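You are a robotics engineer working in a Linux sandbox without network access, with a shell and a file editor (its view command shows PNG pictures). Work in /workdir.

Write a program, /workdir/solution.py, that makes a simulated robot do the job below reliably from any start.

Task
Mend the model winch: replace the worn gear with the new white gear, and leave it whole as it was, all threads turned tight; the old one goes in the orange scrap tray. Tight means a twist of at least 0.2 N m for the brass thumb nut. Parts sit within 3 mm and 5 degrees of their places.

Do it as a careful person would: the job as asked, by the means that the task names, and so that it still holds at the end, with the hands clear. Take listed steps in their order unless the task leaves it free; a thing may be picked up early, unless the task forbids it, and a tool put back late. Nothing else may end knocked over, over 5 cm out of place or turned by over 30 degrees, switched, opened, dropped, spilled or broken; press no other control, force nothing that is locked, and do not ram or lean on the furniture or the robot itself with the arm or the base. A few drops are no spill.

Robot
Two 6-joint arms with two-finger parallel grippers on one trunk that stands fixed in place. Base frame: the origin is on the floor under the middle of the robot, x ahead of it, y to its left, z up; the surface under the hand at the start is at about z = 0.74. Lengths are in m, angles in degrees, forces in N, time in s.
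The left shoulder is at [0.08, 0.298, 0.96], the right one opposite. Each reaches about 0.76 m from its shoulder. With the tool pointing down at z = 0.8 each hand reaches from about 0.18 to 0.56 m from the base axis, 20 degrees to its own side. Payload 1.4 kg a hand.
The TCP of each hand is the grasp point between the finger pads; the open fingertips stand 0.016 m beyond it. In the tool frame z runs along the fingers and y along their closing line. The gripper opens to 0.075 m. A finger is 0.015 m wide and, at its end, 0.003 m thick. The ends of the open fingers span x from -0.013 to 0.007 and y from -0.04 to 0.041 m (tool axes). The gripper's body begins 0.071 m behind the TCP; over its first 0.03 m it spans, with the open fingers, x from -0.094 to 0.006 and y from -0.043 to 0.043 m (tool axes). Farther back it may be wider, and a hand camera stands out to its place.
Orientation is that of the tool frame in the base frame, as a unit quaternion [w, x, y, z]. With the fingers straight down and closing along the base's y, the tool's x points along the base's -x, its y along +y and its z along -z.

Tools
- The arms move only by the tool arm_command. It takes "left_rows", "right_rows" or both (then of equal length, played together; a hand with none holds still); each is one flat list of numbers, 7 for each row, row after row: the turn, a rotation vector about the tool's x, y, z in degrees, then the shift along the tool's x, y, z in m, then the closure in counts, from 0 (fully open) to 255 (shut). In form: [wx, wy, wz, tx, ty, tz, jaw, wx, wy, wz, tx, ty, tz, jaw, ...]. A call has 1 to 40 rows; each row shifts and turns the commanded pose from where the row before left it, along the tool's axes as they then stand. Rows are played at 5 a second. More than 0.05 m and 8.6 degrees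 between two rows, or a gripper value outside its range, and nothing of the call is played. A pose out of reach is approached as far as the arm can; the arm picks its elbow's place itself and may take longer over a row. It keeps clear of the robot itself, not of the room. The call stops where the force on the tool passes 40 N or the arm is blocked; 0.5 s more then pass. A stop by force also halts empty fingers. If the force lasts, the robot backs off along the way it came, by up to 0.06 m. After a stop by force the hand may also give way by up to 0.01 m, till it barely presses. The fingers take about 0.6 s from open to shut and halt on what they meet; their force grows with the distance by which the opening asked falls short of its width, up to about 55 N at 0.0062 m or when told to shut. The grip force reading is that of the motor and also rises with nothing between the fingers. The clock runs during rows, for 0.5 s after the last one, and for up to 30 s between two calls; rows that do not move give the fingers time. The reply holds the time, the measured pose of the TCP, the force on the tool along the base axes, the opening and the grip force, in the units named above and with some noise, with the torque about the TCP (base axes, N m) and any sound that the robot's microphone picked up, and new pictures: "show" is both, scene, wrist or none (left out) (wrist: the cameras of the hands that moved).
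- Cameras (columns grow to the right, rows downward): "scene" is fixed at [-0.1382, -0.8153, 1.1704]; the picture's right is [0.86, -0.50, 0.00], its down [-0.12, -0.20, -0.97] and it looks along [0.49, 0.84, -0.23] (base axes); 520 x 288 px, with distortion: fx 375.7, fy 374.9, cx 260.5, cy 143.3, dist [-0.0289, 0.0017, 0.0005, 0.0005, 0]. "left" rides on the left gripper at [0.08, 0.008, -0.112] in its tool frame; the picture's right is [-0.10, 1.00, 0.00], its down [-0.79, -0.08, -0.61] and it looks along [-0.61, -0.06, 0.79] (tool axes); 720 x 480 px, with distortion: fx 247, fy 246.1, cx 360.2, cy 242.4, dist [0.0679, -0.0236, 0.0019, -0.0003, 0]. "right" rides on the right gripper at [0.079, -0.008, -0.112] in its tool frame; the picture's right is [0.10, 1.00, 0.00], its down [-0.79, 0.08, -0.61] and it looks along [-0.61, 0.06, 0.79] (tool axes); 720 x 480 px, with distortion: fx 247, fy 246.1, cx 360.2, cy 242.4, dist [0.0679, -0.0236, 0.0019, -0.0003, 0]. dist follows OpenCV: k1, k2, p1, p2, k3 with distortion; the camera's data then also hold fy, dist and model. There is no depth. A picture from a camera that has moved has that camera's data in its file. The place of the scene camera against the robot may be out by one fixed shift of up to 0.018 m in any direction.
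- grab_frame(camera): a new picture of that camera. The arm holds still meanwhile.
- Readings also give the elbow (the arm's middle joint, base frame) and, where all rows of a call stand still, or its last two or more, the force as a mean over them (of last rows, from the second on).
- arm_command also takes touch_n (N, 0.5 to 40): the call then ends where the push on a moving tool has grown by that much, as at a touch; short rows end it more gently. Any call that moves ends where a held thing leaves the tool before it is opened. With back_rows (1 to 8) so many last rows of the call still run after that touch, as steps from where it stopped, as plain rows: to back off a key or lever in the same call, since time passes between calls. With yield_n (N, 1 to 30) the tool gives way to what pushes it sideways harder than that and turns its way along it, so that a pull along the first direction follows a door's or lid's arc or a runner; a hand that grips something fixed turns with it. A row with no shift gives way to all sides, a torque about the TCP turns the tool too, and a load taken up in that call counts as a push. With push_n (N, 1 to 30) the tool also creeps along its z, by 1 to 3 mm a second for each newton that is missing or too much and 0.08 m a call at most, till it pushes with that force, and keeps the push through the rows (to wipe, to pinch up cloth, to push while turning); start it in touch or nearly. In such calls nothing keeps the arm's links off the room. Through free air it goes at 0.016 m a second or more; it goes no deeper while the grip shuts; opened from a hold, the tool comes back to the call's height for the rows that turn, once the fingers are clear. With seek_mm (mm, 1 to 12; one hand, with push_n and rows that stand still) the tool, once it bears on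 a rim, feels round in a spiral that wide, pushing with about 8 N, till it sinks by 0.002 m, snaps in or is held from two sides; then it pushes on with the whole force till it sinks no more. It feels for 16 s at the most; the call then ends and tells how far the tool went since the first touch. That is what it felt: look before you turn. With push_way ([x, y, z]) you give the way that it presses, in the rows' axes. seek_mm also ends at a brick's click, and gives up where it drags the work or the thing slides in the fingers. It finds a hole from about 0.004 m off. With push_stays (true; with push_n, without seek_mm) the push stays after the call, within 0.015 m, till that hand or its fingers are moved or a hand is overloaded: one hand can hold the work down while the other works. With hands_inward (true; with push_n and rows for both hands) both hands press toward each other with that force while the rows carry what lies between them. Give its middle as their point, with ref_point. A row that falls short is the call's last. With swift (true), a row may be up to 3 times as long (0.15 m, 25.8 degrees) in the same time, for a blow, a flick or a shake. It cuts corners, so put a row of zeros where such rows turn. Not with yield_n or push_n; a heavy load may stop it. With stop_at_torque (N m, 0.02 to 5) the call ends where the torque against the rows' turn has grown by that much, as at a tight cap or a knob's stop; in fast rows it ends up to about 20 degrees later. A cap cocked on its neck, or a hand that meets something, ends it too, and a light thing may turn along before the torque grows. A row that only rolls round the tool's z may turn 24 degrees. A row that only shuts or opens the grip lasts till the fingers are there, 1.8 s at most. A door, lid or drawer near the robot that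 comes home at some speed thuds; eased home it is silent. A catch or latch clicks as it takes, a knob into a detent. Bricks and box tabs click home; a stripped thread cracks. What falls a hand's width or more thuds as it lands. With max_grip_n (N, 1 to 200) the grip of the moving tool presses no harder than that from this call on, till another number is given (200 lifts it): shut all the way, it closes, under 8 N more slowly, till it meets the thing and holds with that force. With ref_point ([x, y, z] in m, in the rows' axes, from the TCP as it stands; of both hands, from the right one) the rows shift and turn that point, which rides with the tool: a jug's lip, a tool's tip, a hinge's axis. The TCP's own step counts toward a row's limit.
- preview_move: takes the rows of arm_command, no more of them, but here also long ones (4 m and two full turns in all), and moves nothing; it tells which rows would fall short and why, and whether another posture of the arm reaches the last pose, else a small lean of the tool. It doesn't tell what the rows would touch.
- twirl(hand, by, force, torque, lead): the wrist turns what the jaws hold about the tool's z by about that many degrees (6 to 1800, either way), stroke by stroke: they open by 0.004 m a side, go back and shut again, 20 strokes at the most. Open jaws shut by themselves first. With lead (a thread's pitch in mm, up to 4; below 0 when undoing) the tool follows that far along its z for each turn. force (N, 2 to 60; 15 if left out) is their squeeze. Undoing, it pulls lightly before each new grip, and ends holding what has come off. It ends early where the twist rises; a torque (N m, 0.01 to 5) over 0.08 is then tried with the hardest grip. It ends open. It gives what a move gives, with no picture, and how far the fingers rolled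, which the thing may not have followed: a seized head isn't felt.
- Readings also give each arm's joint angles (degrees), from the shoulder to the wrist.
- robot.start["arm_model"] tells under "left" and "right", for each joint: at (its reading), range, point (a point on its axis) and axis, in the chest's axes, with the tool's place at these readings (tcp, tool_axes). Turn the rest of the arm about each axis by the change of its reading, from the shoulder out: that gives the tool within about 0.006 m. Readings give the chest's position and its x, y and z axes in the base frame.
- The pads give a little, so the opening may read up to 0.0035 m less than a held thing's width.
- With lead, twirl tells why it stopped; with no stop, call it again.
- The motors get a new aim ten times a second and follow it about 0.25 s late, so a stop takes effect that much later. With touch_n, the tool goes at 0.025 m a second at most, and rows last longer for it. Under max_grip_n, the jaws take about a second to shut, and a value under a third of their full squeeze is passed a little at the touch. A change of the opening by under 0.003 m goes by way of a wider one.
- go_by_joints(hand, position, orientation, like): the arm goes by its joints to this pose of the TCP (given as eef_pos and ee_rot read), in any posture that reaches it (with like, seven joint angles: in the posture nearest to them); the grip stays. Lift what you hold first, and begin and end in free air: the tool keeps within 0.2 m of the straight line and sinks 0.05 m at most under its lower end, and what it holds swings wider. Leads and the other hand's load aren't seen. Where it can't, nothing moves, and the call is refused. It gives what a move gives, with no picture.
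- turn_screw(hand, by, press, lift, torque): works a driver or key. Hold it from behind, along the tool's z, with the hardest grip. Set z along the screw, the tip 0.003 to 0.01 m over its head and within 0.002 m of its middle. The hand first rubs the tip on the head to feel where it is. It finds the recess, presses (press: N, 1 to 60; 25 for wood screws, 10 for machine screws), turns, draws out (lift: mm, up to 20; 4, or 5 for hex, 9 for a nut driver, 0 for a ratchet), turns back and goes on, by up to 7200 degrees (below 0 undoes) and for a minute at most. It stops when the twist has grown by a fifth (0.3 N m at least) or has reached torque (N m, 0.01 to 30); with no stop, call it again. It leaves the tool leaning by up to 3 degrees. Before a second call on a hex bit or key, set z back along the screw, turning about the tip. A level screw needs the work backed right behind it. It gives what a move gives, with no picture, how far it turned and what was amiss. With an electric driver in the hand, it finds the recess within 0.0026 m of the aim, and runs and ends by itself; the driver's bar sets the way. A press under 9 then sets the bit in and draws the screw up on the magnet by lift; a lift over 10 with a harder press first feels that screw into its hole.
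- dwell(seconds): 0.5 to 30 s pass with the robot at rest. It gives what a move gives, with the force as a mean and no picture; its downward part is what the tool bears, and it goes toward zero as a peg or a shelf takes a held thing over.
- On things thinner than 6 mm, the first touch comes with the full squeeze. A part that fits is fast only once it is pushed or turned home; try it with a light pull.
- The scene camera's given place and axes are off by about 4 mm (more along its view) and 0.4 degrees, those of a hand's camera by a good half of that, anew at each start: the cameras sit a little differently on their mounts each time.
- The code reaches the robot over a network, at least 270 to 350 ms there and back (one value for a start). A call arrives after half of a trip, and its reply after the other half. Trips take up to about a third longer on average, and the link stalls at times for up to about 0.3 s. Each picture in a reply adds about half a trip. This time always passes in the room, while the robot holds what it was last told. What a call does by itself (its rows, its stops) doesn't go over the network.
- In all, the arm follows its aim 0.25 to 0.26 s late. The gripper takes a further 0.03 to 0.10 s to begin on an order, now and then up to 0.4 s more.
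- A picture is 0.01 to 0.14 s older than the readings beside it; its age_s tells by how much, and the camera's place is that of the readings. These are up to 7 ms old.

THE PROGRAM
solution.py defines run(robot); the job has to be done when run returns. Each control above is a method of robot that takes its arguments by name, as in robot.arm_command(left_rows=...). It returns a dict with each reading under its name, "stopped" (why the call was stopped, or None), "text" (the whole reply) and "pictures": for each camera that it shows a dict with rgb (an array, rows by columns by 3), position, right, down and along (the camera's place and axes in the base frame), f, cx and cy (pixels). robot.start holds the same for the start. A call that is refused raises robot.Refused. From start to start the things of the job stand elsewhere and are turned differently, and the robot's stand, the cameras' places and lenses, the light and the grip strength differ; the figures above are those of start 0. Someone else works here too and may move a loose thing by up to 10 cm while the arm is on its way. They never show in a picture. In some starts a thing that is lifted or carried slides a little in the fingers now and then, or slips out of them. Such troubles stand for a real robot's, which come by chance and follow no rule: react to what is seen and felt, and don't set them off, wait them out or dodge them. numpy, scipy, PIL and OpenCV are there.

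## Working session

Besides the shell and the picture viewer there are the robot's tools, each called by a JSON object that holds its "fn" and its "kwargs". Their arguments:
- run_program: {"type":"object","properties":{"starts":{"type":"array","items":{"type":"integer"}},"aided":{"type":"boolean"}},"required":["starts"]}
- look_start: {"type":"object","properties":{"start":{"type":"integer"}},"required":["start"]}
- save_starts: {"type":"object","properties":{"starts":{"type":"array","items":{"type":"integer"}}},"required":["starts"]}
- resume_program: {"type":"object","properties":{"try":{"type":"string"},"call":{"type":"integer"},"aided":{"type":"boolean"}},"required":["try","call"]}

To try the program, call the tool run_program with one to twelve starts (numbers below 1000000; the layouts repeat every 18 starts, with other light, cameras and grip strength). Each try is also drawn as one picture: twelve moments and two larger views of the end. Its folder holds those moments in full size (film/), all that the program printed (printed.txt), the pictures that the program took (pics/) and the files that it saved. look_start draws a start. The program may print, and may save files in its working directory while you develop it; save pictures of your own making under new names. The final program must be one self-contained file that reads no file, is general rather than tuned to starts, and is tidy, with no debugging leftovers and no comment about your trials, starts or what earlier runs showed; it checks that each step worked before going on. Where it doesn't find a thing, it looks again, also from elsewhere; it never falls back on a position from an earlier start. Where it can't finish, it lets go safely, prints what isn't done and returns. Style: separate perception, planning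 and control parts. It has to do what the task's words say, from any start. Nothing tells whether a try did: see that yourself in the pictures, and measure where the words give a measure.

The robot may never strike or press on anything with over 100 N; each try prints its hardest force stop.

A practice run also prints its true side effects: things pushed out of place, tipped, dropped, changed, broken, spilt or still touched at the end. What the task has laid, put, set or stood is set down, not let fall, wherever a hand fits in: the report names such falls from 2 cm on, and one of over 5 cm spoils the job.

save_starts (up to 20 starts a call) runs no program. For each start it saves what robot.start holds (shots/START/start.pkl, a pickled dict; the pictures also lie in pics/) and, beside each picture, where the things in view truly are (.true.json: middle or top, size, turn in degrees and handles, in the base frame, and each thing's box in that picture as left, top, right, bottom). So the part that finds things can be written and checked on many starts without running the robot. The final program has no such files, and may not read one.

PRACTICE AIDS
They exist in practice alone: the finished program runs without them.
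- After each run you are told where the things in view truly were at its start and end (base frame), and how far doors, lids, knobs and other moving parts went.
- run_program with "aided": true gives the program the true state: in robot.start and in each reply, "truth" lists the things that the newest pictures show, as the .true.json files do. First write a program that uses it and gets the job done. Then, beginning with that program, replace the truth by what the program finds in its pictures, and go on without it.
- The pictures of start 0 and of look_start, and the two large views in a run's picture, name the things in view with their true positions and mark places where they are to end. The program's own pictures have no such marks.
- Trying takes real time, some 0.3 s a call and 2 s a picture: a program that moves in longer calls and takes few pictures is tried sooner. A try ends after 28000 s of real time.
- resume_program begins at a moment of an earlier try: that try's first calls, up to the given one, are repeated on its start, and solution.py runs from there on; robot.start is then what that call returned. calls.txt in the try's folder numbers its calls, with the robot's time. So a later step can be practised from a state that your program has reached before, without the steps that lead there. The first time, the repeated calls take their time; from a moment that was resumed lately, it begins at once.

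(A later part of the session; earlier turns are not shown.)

```bash
cd /workdir; cat src/c_winch.py src/c_xparts.py
```

```text
# ======================================================================================
# Perception: the winch and its board
# ======================================================================================

BOARD_HEIGHT, TABLE = 0.753, -13 * MM
BOARD_CENTRE, BOARD_HALF = np.array([-40, 0]) * MM, np.array([140, 280]) * MM
HOUSING_HALF, HOUSING_TOP = np.array([35.1, 75]) * MM, 22.1 * MM
RAIL_X, RAIL_Y, RAIL_HALF, RAIL_TOP = -115.2 * MM, 45.2 * MM, np.array([22.4, 4.5]) * MM, 7 * MM
STUD_Y, STUD_TOP, AXLE_Y, AXLE_TOP = 62 * MM, 86 * MM, 16.5 * MM, 72 * MM
GEAR_SEAT, BAR_SEAT, NUT_SEAT = 24 * MM, 66 * MM, 74 * MM
THREAD_PITCH, THREAD_LENGTH = 1 * MM, 6 * MM

HOUSING_SOLID = Solid((0, 0), HOUSING_HALF - 2 * MM, 2 * MM, 0, HOUSING_TOP - 0.5 * MM)
FRAME_SOLIDS = ([Solid((0, 45 * MM), 0, 9.5 * MM, HOUSING_TOP, 34 * MM)]
                + [Solid((0, s * STUD_Y), 0, 6.5 * MM, HOUSING_TOP, BAR_SEAT) for s in (-1, 1)]
                + [Solid((0, s * STUD_Y), 0, 3 * MM, BAR_SEAT, STUD_TOP) for s in (-1, 1)]
                + [Solid((0, s * AXLE_Y), 0, 3 * MM, HOUSING_TOP, AXLE_TOP) for s in (-1, 1)])
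CRADLE_SOLID = Solid((0, 0), HOUSING_HALF + 13 * MM, 0, 0, 6 * MM)
RAIL_SOLIDS = [Solid((RAIL_X, s * RAIL_Y), RAIL_HALF, 0, 0, RAIL_TOP) for s in (-1, 1)]


def off_board(points):
    """How far points lie beyond the board's edge; below zero on the board."""
    return (np.abs(points[..., :2] - BOARD_CENTRE) - BOARD_HALF).max(-1)


def housing_edges(eye):
    rim = upright_outline(eye, (0, 0), HOUSING_HALF, 0, HOUSING_TOP, GREEN, 0.25, 3 * MM, 6 * MM, 2 * MM)
    screws = [Edges.ring(np.array([a * 28.05, b * 68.25, 22.8]) * MM, 2.5 * MM, NOT_GREEN, 0.15, 10, fine=True)
              for a in (-1, 1) for b in (-1, 1)]
    motor = [Edges.line(np.array([*start, 23.2]) * MM, np.array([*end, 23.2]) * MM, outward, BLUE, 0.25, 2.5 * MM)
             for start, end, outward in (((-29.1, 37), (-29.1, 53), -X), ((-27, 35), (-8, 35), -Y),
                                         ((-27, 55.1), (-8, 55.1), Y))]
    return Edges.join([side for side in rim if side.point[0, 2] > 10 * MM] + screws + motor)


def board_edges(eye):
    sides = upright_outline(eye, BOARD_CENTRE, BOARD_HALF, -12 * MM, 0, WOOD, 0.22, 10 * MM, 10 * MM)
    label = upright_outline(eye, (-170.6 * MM, 0), (6.5 * MM, 55.3 * MM), 0, 0, PAPER, 0.15, 6 * MM, 2 * MM, fine=True)
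    sides[1].fine = np.abs(sides[1].point[:, 1]) < 70 * MM
    sides += [label[0], label[2], label[3]]
    for side in (-1, 1):
        sides += upright_outline(eye, (RAIL_X, side * RAIL_Y), RAIL_HALF, 0, 5.3 * MM, BROWN, 0.08,
                                 4 * MM, 2 * MM, weight=0.4, fine=True)
        sides += upright_outline(eye, (-41.9 * MM, side * 53.3 * MM), (6 * MM, 14.65 * MM), 0, 4.4 * MM, BROWN, 0.08,
                                 4 * MM, 3 * MM, weight=0.4, fine=True)[1:]
    edges = Edges.join(sides)
    return edges.only(in_sight(edges.point, eye, [HOUSING_SOLID]))


def locate_camera(picture, guess, housing, solids, reaches):
    """The camera's pose in the board frame, refined from a guess, and the fit that gave it."""
    about = pose(guess[:3, 3] + 0.13 * guess[:3, 2])

    def model(eye):
        eye = apply(about, eye)
        edges = Edges.join([housing_edges(eye).moved(housing), board_edges(eye)])
        return edges.only(in_sight(edges.point, eye, solids)).moved(inverse(about))

    doubt = [0.15 * reaches[0]] * 3 + [0.6 * reaches[0] * MM] * 3
    fit = fit_edges(picture, model, inverse(guess) @ about, doubt, reaches)
    return about @ inverse(fit.in_camera), fit


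def locate_housing(picture, housing, solids):
    """The housing's pose on the board: it has a little play in its cradle."""
    def model(eye):
        edges = housing_edges(eye)
        return edges.only(in_sight(edges.point, eye, solids))

    fit = fit_edges(picture, model, inverse(picture.camera) @ housing,
                    [1e-3, 1e-3, 0.5, 0.7 * MM, 0.7 * MM, 1e-3 * MM], (3, 2))
    found = upright(picture.camera @ fit.in_camera)
    return found if fit.matched > 40 and fit.share > 0.6 and pose_distance(found, np.eye(4)) < 5 * MM else housing


def plan_view(picture, camera, height, xs, ys):
    """The picture's colours on a level plane, and where that plane is seen."""
    points = np.stack([*np.meshgrid(xs, ys, indexing="ij"), np.full((len(xs), len(ys)), height)], -1)
    pixels = picture.project(apply(inverse(camera), points))
    return picture.colours(pixels), picture.shows(pixels)


def board_guesses(picture, camera):
    """Likely poses of the board frame in the base frame: a green housing on a wooden board."""
    cell = 6 * MM
    xs, ys = np.arange(-0.25, 1.2, cell), np.arange(-0.95, 0.95, cell)
    colours, seen = plan_view(picture, camera, BOARD_HEIGHT, xs, ys)
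    logs = np.log(colours + 12)
    wood = seen * np.where(logs[..., 0] - logs[..., 2] > 0.2, 1.0, -1.0)
    green = seen * (logs[..., 1] - np.maximum(logs[..., 0], logs[..., 2]) > 0.2)
    span = np.arange(-58, 59) * cell
    around = grid(span, span).reshape(len(span), len(span), 2)
    guesses = []
    for yaw in range(0, 360, 6):
        local = around @ turn(Z, yaw)[:2, :2]
        beyond = off_board(local)
        housing = (np.abs(local) < HOUSING_HALF + 10 * MM).all(-1)
        board = ((beyond < 0) & ~housing) * 1.0 - ((beyond > 0) & (beyond < 40 * MM))
        score = (cv2.matchTemplate(wood.astype(np.float32), board.astype(np.float32), cv2.TM_CCORR)
                 + 8 * cv2.matchTemplate(green.astype(np.float32), housing.astype(np.float32), cv2.TM_CCORR))
        i, j = np.unravel_index(score.argmax(), score.shape)
        guesses.append((score[i, j], pose((xs[i + 58], ys[j + 58], BOARD_HEIGHT), turn(Z, yaw))))
    return [p for _, p in sorted(guesses, key=lambda g: -g[0])[:5]]


# ======================================================================================
# Perception: the loose parts
# ======================================================================================

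BORE = 3 * MM


class Part:
    """A loose thing. Its frame has its origin in the middle of its foot; place is that frame, if known."""

    half, radius, height = np.zeros(2), 0.0, 0.0
    hue = None
    turns = (0,)      # turns to try when its edges are sought
    round = True
    width = 0.0       # between the pads
    tip_height = 0.0  # of the fingertips over its foot
    pin_top = 0.0     # height of the pins that it goes onto
    pins = (0.0,)     # where these enter it, along its y
    rest = 0.0        # how far over its home it comes to rest on them
    least_share = 0.5

    def __init__(self, name, home=None):
        self.name, self.home, self.place = name, home, home
        self.mounted, self.seen, self.lost = home is not None, False, False

    def solids(self):
        return [Solid((0, 0), self.half, self.radius, 0, self.height)]

    def likeness(self, hues, light):
        return hues == list(HUES).index(self.hue)

    def outline(self):
        """Height, half size and corner radius of the face that stands out most from above."""
        return 0.7 * self.height, self.half, self.radius


class Nut(Part):
    radius, height, hue = 13 * MM, 14 * MM, "brass"
    width, tip_height, pin_top, rest = 26 * MM, 3.5 * MM, STUD_TOP, THREAD_LENGTH
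    least_share = 0.45

    def edges(self, eye):
        top, under = (Edges.ring(Z * z, 12.5 * MM, BRASS, 0.12, 48) for z in (self.height, 4 * MM))
        near = (top.outward * (eye - top.point)).sum(1) > 0
        brim = Edges.ring(Z * self.height, 12.3 * MM, DULL, 0.1, 48, either=True)
        bore = Edges.ring(Z * self.height, 2.7 * MM, DULL, 0.1, 10)
        return Edges.join([top.only(~near), under.only(near), brim.only(near), bore])


class Gear(Part):
    radius, height, hue = 22.5 * MM, 24 * MM, "pale"
    turns = np.arange(6) * 360 / 28 / 6
    width, tip_height, pin_top = 17.4 * MM, 13 * MM, AXLE_TOP
    contrast = WHITE

    def solids(self):
        return [Solid((0, 0), 0, self.radius, 0, 10 * MM), Solid((0, 0), 0, 10 * MM, 10 * MM, self.height)]

    def outline(self):
        return 8 * MM, self.half, self.radius

    def edges(self, eye):
        teeth = Edges.teeth(10 * MM, 19.5 * MM, 22.6 * MM, 28, self.contrast, 0.12)
        bore = Edges.ring(Z * self.height, BORE, DARK, 0.15, 10)
        return Edges.join([teeth.only(in_sight(teeth.point, eye, self.solids()[1:])), bore])


class WornGear(Gear):
    hue, contrast, least_share = "wood", (1, 0, 0, -9, 9), 0.35

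    def likeness(self, hues, light):
        return super().likeness(hues, light) & (light < 0.62)


class Drum(Part):
    radius, height, hue = 25.5 * MM, 41 * MM, "red"
    turns = np.arange(6) * 360 / 32 / 6
    width, tip_height, pin_top = 47 * MM, 11 * MM, AXLE_TOP

    def solids(self):
        return [Solid((0, 0), 0, 12 * MM, 0, 12 * MM), Solid((0, 0), 0, self.radius, 12 * MM, 22 * MM),
                Solid((0, 0), 0, 12.7 * MM, 22 * MM, 38 * MM), Solid((0, 0), 0, 17 * MM, 38 * MM, self.height)]

    def outline(self):
        return 24 * MM, self.half, self.radius

    def edges(self, eye):
        wheel, cord, flange = self.solids()[1:]
        toward = unit(eye * (1, 1, 0))
        teeth = Edges.teeth(21.5 * MM, 22.4 * MM, self.radius, 32, LIT_RED, 0.08)
        foot = Edges.ring(Z * cord.bottom, cord.radius, NOT_RED, 0.15, 40)
        flanks = [Edges.line(side * cord.radius + Z * cord.bottom, side * cord.radius + Z * cord.top, side, NOT_RED, 0.15, 2 * MM)
                  for side in (turn(Z, 82) @ toward, turn(Z, -82) @ toward)]
        lower = Edges.join([teeth.only(teeth.point @ toward < 8 * MM), foot.only(foot.outward @ toward > 0.2), *flanks])
        top, brim = (Edges.ring(Z * z, flange.radius, RED, 0.12, 48) for z in (flange.top, flange.bottom))
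        behind_top, behind_brim = (eye + (ring.point - eye) * (eye[2] - wheel.top) / (eye[2] - ring.point[:, 2:])
                                   for ring in (top, brim))
        return Edges.join([lower.only(in_sight(lower.point, eye, [flange])),
                           top.only(np.hypot(*behind_top[:, :2].T) > self.radius + 1 * MM),
                           brim.only((brim.outward @ toward > 0) & cord.hides(behind_brim, eye, margin=-1 * MM)),
                           Edges.ring(Z * self.height, BORE, DULL, 0.12, 14)])


class Bar(Part):
    half, height, hue = np.array([14, 74]) * MM, 8 * MM, "pale"
    turns, round = np.arange(-6, 6.1), False
    width, tip_height, pin_top, pins = 28 * MM, 1.5 * MM, STUD_TOP, (-STUD_Y, STUD_Y)

    def edges(self, eye):
        sides = upright_outline(eye, (0, 0), self.half, 0, self.height, STEEL, 0.1, 4 * MM, 2 * MM)
        holes = [Edges.ring(np.array([0, y, self.height]), BORE, NOT_WHITE, 0.15, 12, weight=1.5)
                 for y in (-STUD_Y, -AXLE_Y, AXLE_Y, STUD_Y)]
        return Edges.join([side for side in sides if side.point[0, 2] > 0] + holes)


class Tray(Part):
    half, radius, height, hue = np.array([48, 38]) * MM, 2 * MM, 20 * MM, "orange"
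    turns, round = np.arange(-8, 8.1, 2), False
    floor, least_share = 4 * MM, 0.4

    def solids(self):
        return ([Solid((s * 47.5 * MM, 0), (2.5 * MM, 40 * MM), 0, 0, self.height) for s in (-1, 1)]
                + [Solid((0, s * 37.5 * MM), (50 * MM, 2.5 * MM), 0, 0, self.height) for s in (-1, 1)])

    def edges(self, eye):
        return Edges.join(upright_outline(eye, (0, 0), self.half + self.radius, 0, self.height,
                                          ORANGE, 0.2, 5 * MM, 6 * MM))


CELL = 3 * MM
SHARP_SIGHT = 0.3
NEARBY = np.linspace(-7.5, 7.5, 21) * MM


def spot(picture, part, solids):
    """Rough places on or beside the board where the picture shows something like the part, best first."""
    height, half, radius = part.outline()
    xs, ys = (np.arange(c - h - 0.13, c + h + 0.13, CELL) for c, h in zip(BOARD_CENTRE, BOARD_HALF))
    points = grid(xs, ys, [height]).reshape(len(xs), len(ys), 3)
    pixels = picture.pixels(points)
    hidden = np.zeros(picture.covered.shape, np.uint8)
    for solid in solids:
        cv2.fillConvexPoly(hidden, cv2.convexHull(np.round(picture.pixels(solid.corners(1 * MM))).astype(np.int32)), 1)
    at = np.clip(np.round(pixels).astype(int), 0, picture.size - 1)
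    seen = picture.shows(pixels) & (hidden[at[..., 1], at[..., 0]] == 0)
    seen &= unit(picture.camera[:3, 3] - points)[..., 2] > 0.4
    logs = np.log(picture.colours(pixels) + 12)
    hues = np.linalg.norm(-np.diff(logs)[..., None, :] - np.array(list(HUES.values())), axis=-1).argmin(-1)
    wood = seen & (hues == 0)
    if wood.sum() < 50:
        return []
    like = (part.likeness(hues, np.exp(logs.mean(-1) - np.median(logs.mean(-1)[wood]))) & seen).astype(np.float32)
    span = CELL * np.arange(-(n := int((np.hypot(*half) + radius) / CELL) + 5), n + 1)
    around = grid(span, span).reshape(len(span), len(span), 2)
    scores, yaws = [], [0] if part.round else np.arange(0, 180, 6)
    for yaw in yaws:
        beyond = np.abs(around @ turn(Z, yaw)[:2, :2]) - half
        beyond = np.linalg.norm(np.maximum(beyond, 0), axis=-1) + np.minimum(beyond.max(-1), 0) - radius
        score = 0
        for sign, region in ((1, beyond < 0), (-1, (beyond > 3 * MM) & (beyond < 12 * MM))):
            kernel = (region / region.sum()).astype(np.float32)
            share, alike = (cv2.filter2D(m, -1, kernel, borderType=cv2.BORDER_CONSTANT) for m in (seen.astype(np.float32), like))
            score = score + sign * alike / np.maximum(share, 0.7 if sign > 0 else 0.3)
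        scores.append(score)
    best, found = np.max(scores, 0), []
    while best.max() > 0.45 and len(found) < 3:
        i, j = np.unravel_index(best.argmax(), best.shape)
        found.append(pose((xs[i], ys[j], 0), turn(Z, yaws[np.argmax(np.array(scores)[:, i, j])])))
        best[np.hypot(points[..., 0] - xs[i], points[..., 1] - ys[j]) < radius + half.max() + 10 * MM] = 0
    return found


def match_part(picture, part, guesses, shifts, doubt, solids):
    """The part's pose, from the best of the guesses and shifts (in its own axes), and how many edges bear it out."""
    solids = [solid.moved(inverse(guesses[0])) for solid in solids]
    starts = [inverse(picture.camera) @ guess for guess in guesses]

    def model(eye):
        edges = part.edges(eye)
        return edges.only(in_sight(edges.point, eye, solids))

    fit = fit_edges(picture, model, search_edges(picture, model, starts, shifts), doubt, (2, 2, 2))
    return picture.camera @ fit.in_camera if fit.share > part.least_share and fit.matched >= 15 else None, fit.matched


def measure_standing(picture, part, guess, solids):
    """Match a part that stands upright near the guess, at the height of the guess."""
    guesses = [upright(guess) @ pose(rotation=turn(Z, yaw)) for yaw in part.turns]
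    return match_part(picture, part, guesses, grid(NEARBY, NEARBY, [0]), [0.2, 0.2, 2, 2 * MM, 2 * MM, 0.15 * MM], solids)


def measure_on_pin(picture, part, guess, solids):
    """Match a part that may have moved from the guess only along its own axis."""
    guesses = [guess @ pose(rotation=turn(Z, yaw)) for yaw in (part.turns if part.round else [0])]
    return match_part(picture, part, guesses, grid([0], [0], NEARBY), [0.2, 0.2, 2, 0.15 * MM, 0.15 * MM, 2 * MM], solids)


def measure_held(picture, part, guess, tool):
    """The pose of a part in the fingers: the guess, unless it has plainly slid or swung about the pads."""
    found, matched = measure_on_pin(picture, part, guess, [])
    guesses = [turned_about(guess, apply(tool, Z * 10 * MM), tool[:3, 1], swing) @ pose(rotation=turn(Z, yaw))
               for swing in np.arange(-18, 18.1, 3) for yaw in (part.turns if part.round else [0])]
    shifts = grid(NEARBY[::2], [0], NEARBY[::2]) @ tool[:3, :3].T @ guess[:3, :3]
    other, more = match_part(picture, part, guesses, shifts, [2, 2, 2, 1.5 * MM, 1.5 * MM, 1.5 * MM], [])
    if more > 1.25 * matched + 3:
        found = other
    marks = grid([0], part.pins, [0, part.height])
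    return guess if found is None or np.abs(apply(found, marks) - apply(guess, marks)).max() < 0.8 * MM else found


class Scene:
    """What is known about the things on the board."""

    def __init__(self):
        self.housing = np.eye(4)
        self.nuts = [Nut(f"{end} thumb nut", pose((0, side * STUD_Y, NUT_SEAT)))
                     for end, side in (("first", 1), ("second", -1))]
        self.bar = Bar("bearing bar", pose((0, 0, BAR_SEAT)))
        self.drum = Drum("drum", pose((0, -AXLE_Y, GEAR_SEAT)))
        self.worn = WornGear("worn gear", pose((0, AXLE_Y, GEAR_SEAT)))
        self.white, self.tray = Gear("white gear"), Tray("scrap tray")
        self.white.home = self.worn.home
        self.parts = [*self.nuts, self.bar, self.drum, self.worn, self.white, self.tray]

    def seat(self, part, height=None):
        """A part's place on its pins: where it comes to rest, or with its foot at that height."""
        return raised(self.housing @ part.home, part.rest if height is None else height - part.home[2, 3])

    def standing(self, without=None):
        """The solids of the winch's frame and of all parts whose place is known."""
        return FRAME_SOLIDS + [solid.moved(part.place) for part in self.parts
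                               if part.place is not None and not part.lost and part is not without
                               for solid in part.solids()]

    def obstacles(self, without=None):
        return [HOUSING_SOLID, CRADLE_SOLID, *RAIL_SOLIDS, *self.standing(without)]

    def locate(self, picture, guesses, ladders=((5, 3, 2, 2), (14, 9, 5, 3, 2, 2), (28, 20, 14, 9, 5, 3, 2, 2))):
        """Set the picture's camera from what it shows of winch and board. Tells whether that worked."""
        solids = self.standing()
        for guess in guesses:
            for reaches in ladders:
                camera, fit = locate_camera(picture, guess, self.housing, solids, reaches)
                if fit.share > 0.6 and fit.matched > 40:
                    picture.camera, picture.located = camera, True
                    self.housing = locate_housing(picture, self.housing, solids)
                    for part in self.parts:
                        if part.mounted:
                            part.place = self.seat(part, part.place[2, 3])
                    return True
        picture.camera = guesses[0]
        return False

    def discover(self, picture, camera_in_base):
        """As locate, but with no more to go by than the camera's rough pose in the base frame."""
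        found = [locate_camera(picture, inverse(board) @ camera_in_base, self.housing, self.standing(),
                               (30, 24, 16, 10, 6, 3, 2, 2)) for board in board_guesses(picture, camera_in_base)]
        camera, fit = max(found, key=lambda f: f[1].matched)
        return fit.matched > 70 and self.locate(picture, [camera], [(3, 2, 2)])

    def in_tray(self, place):
        return (self.tray.place is not None
                and (np.abs((inverse(self.tray.place) @ place)[:2, 3]) < self.tray.half).all())

    def leads(self, picture, part):
        """Rough places where the picture may show a loose part: on the board, on the table or in the tray."""
        leads = []
        for lead in spot(picture, part, [HOUSING_SOLID] + self.standing(without=part)):
            floor = TABLE if off_board(lead[:3, 3]) > 0 else 0
            if part is not self.tray and self.in_tray(lead):
                floor = self.tray.place[2, 3] + self.tray.floor
            ray = (lead - picture.camera)[:3, 3] + part.outline()[0] * Z
            leads.append(shifted(lead, ray * floor / ray[2]))
        return leads

    def measure(self, picture, part, guess=None):
        """Set a part's place if the picture shows it, close by, near the guess or its last place. Tells whether so."""
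        guess, found = part.place if guess is None else guess, None
        if guess is not None and np.linalg.norm((picture.camera - guess)[:3, 3]) < SHARP_SIGHT:
            solids = [HOUSING_SOLID] + self.standing(without=part)
            found, _ = (measure_on_pin if part.mounted else measure_standing)(picture, part, guess, solids)
        part.seen = found is not None
        if part.seen:
            part.place = self.seat(part, found[2, 3]) if part.mounted else raised(upright(found), (guess - found)[2, 3])
            part.lost = False
        return part.seen

    def sight(self, picture, part):
        """As measure, but anywhere in the picture; a lost part may also have dropped onto its pins."""
        if part.lost and part.home is not None:
            part.mounted = True
            part.mounted = self.measure(picture, part, self.seat(part))
        return self.measure(picture, part) or any(self.measure(picture, part, lead) for lead in self.leads(picture, part))

    def review(self, picture, parts):
        """Bring the places of loose parts up to date. Tells whether all that show lie where they were."""
        before = [part.place for part in parts]
        for part in parts:
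            self.sight(picture, part)
        return all(np.linalg.norm((part.place - place)[:3, 3]) < 8 * MM for part, place in zip(parts, before))
```

```bash
cd /workdir; cat src/d_plan.py; ls runs
```

```text
# ======================================================================================
# Planning: reach, grips, free places and ways
# ======================================================================================

class Chain:
    """The joints of one arm, in the base frame as the motors read it. Works on stacks of postures."""

    MARGINS = np.array([5, 5, 34, 3, 10, 5])
    COMFORT = np.array([20, 20, 60, 10, 30, 25])

    def __init__(self, start, hand):
        model = start["arm_model"][hand]
        chest = pose(start["chest position"], np.array(start["chest axes"], float).T)
        self.used = np.flatnonzero(np.linalg.norm(model["axis"], axis=1) > 0.5)
        self.rest = np.array(model["at"], float)[self.used]
        self.range = np.array(model["range"], float)[self.used]
        self.points = apply(chest, np.array(model["point"])[self.used])
        self.axes = unit(np.array(model["axis"], float)[self.used]) @ chest[:3, :3].T
        self.tool = chest @ pose(model["tcp"], Rotation.from_matrix(np.array(model["tool_axes"]).T).as_matrix())
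        self.wrist = apply(inverse(self.tool), self.points[-1])

    def forward(self, angles):
        """The tool's poses, and their turn (degrees) and shift for a degree of each joint."""
        moved, axes, points = np.tile(np.eye(4), (len(angles), 1, 1)), [], []
        for axis, point, change in zip(self.axes, self.points, (angles - self.rest).T):
            axes.append(moved[:, :3, :3] @ axis)
            points.append(moved[:, :3, :3] @ point + moved[:, :3, 3])
            joint = np.tile(np.eye(4), (len(angles), 1, 1))
            joint[:, :3, :3] = turn(change[:, None] * axis, 1)
            joint[:, :3, 3] = point - joint[:, :3, :3] @ point
            moved = moved @ joint
        tools = moved @ self.tool
        slopes = np.concatenate([axes, np.radians(np.cross(axes, tools[:, :3, 3] - points))], -1)
        return tools, slopes.transpose(1, 2, 0)

    def solve(self, targets):
        """Joint angles for each pose, and the strain of each posture: 0 at ease, infinite out of reach."""
        targets = np.asarray(targets)
        angles = np.tile(self.rest, (len(targets), 1))
        scale = np.array([1, 1, 1, 300, 300, 300])
        for _ in range(18):
            tools, slopes = self.forward(angles)
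            miss = scale * np.hstack([turn_of(targets[:, :3, :3] @ tools[:, :3, :3].transpose(0, 2, 1)),
                                      targets[:, :3, 3] - tools[:, :3, 3]])
            if np.abs(miss).max() < 0.01:
                break
            slopes = (slopes * scale[:, None]).transpose(0, 2, 1)
            step = np.linalg.solve(slopes @ slopes.transpose(0, 2, 1) + 1e-3 * np.eye(6), slopes @ miss[..., None])[..., 0]
            angles = angles + step * np.minimum(1, 30 / (np.abs(step).max(1, keepdims=True) + 1e-9))
            angles[:, 2] = np.maximum(angles[:, 2], self.range[2, 0] + 8)
        angles = wrapped(angles)
        room = np.minimum(angles - self.range[:, 0], self.range[:, 1] - angles)
        strain = (np.maximum((self.COMFORT - room) / (self.COMFORT - self.MARGINS), 0) ** 2).sum(1)
        return angles, np.where((room > self.MARGINS).all(1) & (np.abs(miss).max(1) < 0.3), strain, np.inf)


PINCH = np.array([-1, 0, 16]) * MM
TILTS = (0, 8, 16, 24, 32, 40)
YAWS = np.arange(0, 360, 10)


def gripper_points(gap):
    """Points on the fingers, the gripper's body and the camera, in the tool frame."""
    points = []
    for z in np.arange(16, -61, -4):
        back = np.interp(-z, [-16, 50], [-7, -94])
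        thick = np.interp(-z, [-16, 8, 16, 45, 60], [2.5, 7, 10, 21, 25])
        points += [(x, side * (gap / MM / 2 + y), z) for x in np.linspace(back, 7, int((7 - back) / 7) + 2)
                   for y in np.linspace(0, thick, int(thick / 8) + 2) for side in (-1, 1)]
    body = grid(np.linspace(-94, 7, 14), np.linspace(-50, 50, 14), [-62])
    camera = grid(np.linspace(55, 110, 6), np.linspace(-30, 30, 7), [-90])
    return np.vstack([points, body, camera]) * MM


def opening_for(part):
    return part.width + 19 * MM


def pinch_pose(point, yaw, tilt):
    """The tool with its fingertips no lower than the point, leaning back by tilt about their closing line."""
    rotation = turn(Z, yaw) @ turn(Y, -tilt) @ POINTING_DOWN
    return pose(point + 7 * MM * np.sin(np.radians(tilt)) * Z - rotation @ PINCH, rotation)


def grip_on(part, tilt):
    """The tool's pose in the frame of a part that it grips."""
    return pinch_pose(part.tip_height * Z, 90, tilt)


def holding(part, place, grip, like):
    """The tool's pose that holds a part at a place; turned like the given pose if the part is round."""
    tool = place @ grip
    return turned_about(tool, place[:3, 3], Z, yaw_of(like @ inverse(tool))) if part.round else tool


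def above(tool, solids, load=None):
    """The tool raised, where need be, so that fingertips and load (points in its frame) pass over the solids."""
    points = apply(tool, FINGERTIPS if load is None else np.vstack([FINGERTIPS, load]))
    lift = (np.clip(off_board(points), 45 * MM, 120 * MM) - points[:, 2]).max()
    for solid in solids:
        level = np.c_[points[:, :2], np.full(len(points), solid.top)]
        beyond = np.maximum(solid.distance(level) - 40 * MM, 0)
        lift = max(lift, (solid.top + 14 * MM - beyond - points[:, 2]).max())
    return raised(tool, max(lift, 0))


FINGERTIPS = grid([-7, 7], [-35, 0, 35], [16]) * MM


def load_points(part, grip):
    return apply(inverse(grip), np.vstack([solid.corners() for solid in part.solids()]))


def best_stance(arm, scene, part, place, grip, turns):
    """The cost and the tool's pose for holding the part at a place, turned by one of turns; or (inf, None)."""
    solids = scene.obstacles(without=part)
    tools = [place @ pose(rotation=turn(Z, angle)) @ grip for angle in turns]
    lift = (above(tools[0], solids, load_points(part, grip)) - tools[0])[2, 3]
    angles, strain = arm.postures(tools + [raised(tool, lift) for tool in tools])
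    costs = strain.reshape(2, -1).max(0) + 0.002 * np.abs(angles[:len(tools), -1])
    points = np.vstack([gripper_points(gap) for gap in (part.width, opening_for(part))])
    best = np.inf, None
    for k in np.argsort(costs):
        if costs[k] >= best[0]:
            break
        shape = apply(tools[k], points)
        lowest = shape[:, 2].min()
        room = min([solid.distance(shape).min() for solid in solids if solid.top > lowest + 1 * MM] + [1])
        beyond_board = max(0, shape[:, 0].max() - BOARD_CENTRE[0] - BOARD_HALF[0])
        cost = costs[k] + 2 * max(0, 1 - room / (12 * MM)) ** 2 + (beyond_board / (60 * MM)) ** 2
        if room > 3 * MM and cost < best[0]:
            best = cost, tools[k]
    return best


def plan_release(arm, scene, part, grip, places):
    """The cost, the place and the tool's pose for the best of the places, which come in order of liking."""
    best = np.inf, None, None
    for rank, place in enumerate(places):
        if 0.15 * rank < best[0]:
            cost, tool = best_stance(arm, scene, part, place, grip, YAWS if part.round else [0])
            if cost + 0.15 * rank < best[0]:
                best = cost + 0.15 * rank, place, tool
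    return best


def plan_grip(arms, scene, part, places):
    """The arm and the tool's pose for taking the part so that it can go to one of the places; or None."""
    best, choice = np.inf, None
    for tilt in TILTS:
        for arm in arms:
            for side in [0] if part.round else [0, 180]:
                effort = (tilt / 25) ** 2 + (0.3 if arm.parked else 0)
                if effort >= best:
                    continue
                grip = pose(rotation=turn(Z, side)) @ grip_on(part, tilt)
                cost, tool = best_stance(arm, scene, part, part.place, grip, YAWS if part.round else [0])
                if effort + cost < best:
                    cost += effort + plan_release(arm, scene, part, grip, places)[0]
                    if cost < best:
                        best, choice = cost, (arm, tool)
    return choice


def plan_strokes(arms, nut_place):
    """The arm, its tilt and the range of yaws for turning a nut; or None."""
    yaws = np.arange(0, 360, 5)
    best, choice = 0, None
    for arm in arms:
        for tilt in TILTS[:-1]:
            tools = [pinch_pose(nut_place[:3, 3] + height * Z, yaw, tilt) for height in (0, 35 * MM) for yaw in yaws]
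            angles, strain = arm.postures(tools)
            usable = np.isfinite(strain).reshape(2, -1).all(0)
            for first in np.flatnonzero(usable & ~np.roll(usable, 1)):
                run = (first + np.arange(np.argmin(np.roll(usable, -first)))) % len(yaws)
                span = 5 * (len(run) - 1)
                worth = span - 1.5 * tilt - 40 * strain[run].mean() - (10 if arm.parked else 0)
                if span >= 40 and worth + 100 > best:
                    best, choice = worth + 100, (arm, tilt, yaws[first], yaws[first] + span)
    return choice


def plan_view_of(arms, scene, point):
    """The arm and a tool pose from which its camera sees the point well; or two Nones."""
    best, choice = np.inf, (None, None)
    for arm in arms:
        toward = unit((point - arm.shoulder())[:2])
        for back, tilt, aside in grid([0, 0.05, 0.1], [0, 15, 30], [-40, 0, 40]):
            yaw = np.degrees(np.arctan2(toward[1], toward[0])) + aside
            tool = pinch_pose(np.array([*(point[:2] - back * toward), 0.08]), yaw, tilt)
            tool = above(tool, scene.obstacles(without=arm.part), arm.load())
            cost = 10 * back + tilt / 40 + abs(aside) / 200 + (0.5 if arm.parked else 0)
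            if cost < best and (cost := cost + arm.postures([tool])[1][0]) < best:
                best, choice = cost, (arm, tool)
    return choice


def room_at(part, centres, solids):
    """How far the part's outline, set at each of the centres, stays from the solids."""
    spine = np.outer(np.linspace(-1, 1, 1 if part.round else 11) * part.half[1], Y)
    points = (np.c_[centres, np.zeros(len(centres))][:, None] + spine).reshape(-1, 3)
    room = np.min([solid.distance(points + solid.top * Z) for solid in solids], 0)
    return room.reshape(len(centres), -1).min(1) - part.radius - part.half[0]


def free_places(scene, part, count=8):
    """Places on the board to lay a part aside, the handiest first."""
    places, solids = [], scene.obstacles(without=part)
    rails = np.array([[RAIL_X, 0]])
    if part is scene.bar:
        if room_at(part, rails, scene.standing(without=part))[0] > 12 * MM:
            places.append(pose((RAIL_X, 0, RAIL_TOP)))
    elif scene.bar.mounted:
        solids = solids + [solid.moved(free_places(scene, scene.bar)[0]) for solid in scene.bar.solids()]
    inset = BOARD_HALF - part.half - part.radius - 20 * MM
    centres = BOARD_CENTRE + grid(*(np.arange(-h, h, 8 * MM) for h in inset))
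    room = room_at(part, centres, solids)
    cost = np.linalg.norm(centres - part.home[:2, 3], axis=1) + np.maximum(centres[:, 0] + 60 * MM, 0)
    cost = np.where(room > 14 * MM, cost + 4 * np.maximum(30 * MM - room, 0), np.inf)
    while len(places) < count and np.isfinite(cost.min()):
        centre = centres[cost.argmin()]
        places.append(pose((*centre, 0)))
        cost[np.linalg.norm(centres - centre, axis=1) < 45 * MM] = np.inf
    return places


def tray_places(scene):
    return [scene.tray.place @ pose((x, 0, scene.tray.floor)) for x in (0, -12 * MM, 12 * MM)]


def wiggled(tool, radius, part):
    """Poses that spiral out from the tool's pose and back to it, with a little twist."""
    angles = np.linspace(0, 6 * np.pi, 25)[1:] if radius else np.zeros(1)
    radii = radius * np.minimum(1, np.minimum(angles, angles[-1] - angles) / 5)
    twist = (2.0 if part.round else 0.4) / MM
    return [shifted(turned_about(tool, tool[:3, 3], Z, twist * r * np.sin(1.67 * a)), r * np.array([np.cos(a), np.sin(a), 0]))
            for a, r in zip(angles, radii)]


def plan_way(arm, scene, target):
    """Poses from where the tool is to above the target: up, then by the joints' shortest way over all things."""
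    solids, load = scene.obstacles(without=arm.part), arm.load()

    def clear(tool):
        return raised(above(raised(tool, -arm.errors.doubt(tool)), solids, load), arm.errors.doubt(tool))

    ends = [clear(arm.planned), clear(target)]
    first, last = arm.chain.solve([arm.errors.reading_for(end) for end in ends])[0]
    count = int(max(np.linalg.norm((ends[1] - ends[0])[:3, 3]) / 0.025, np.abs(last - first).max() / 7)) + 1
    between = arm.chain.forward(np.linspace(first, last, count + 1)[1:-1])[0] if count > 1 else []
    return [ends[0]] + [clear(arm.errors.true_for(tool)) for tool in between] + [ends[1]]


002_start0
003_start0
004_start11
004_start8
005_start8
008_start8
009_start8
010_start8
011_start8
012_start1
012_start10
012_start12
012_start3
012_start5
013_start8
014_start0
014_start13
014_start4
015_start0
015_start13
015_start17
015_start3
015_start4
016_start17
017_start0
017_start11
017_start13
017_start17
017_start4
018_start0
019_start0
```

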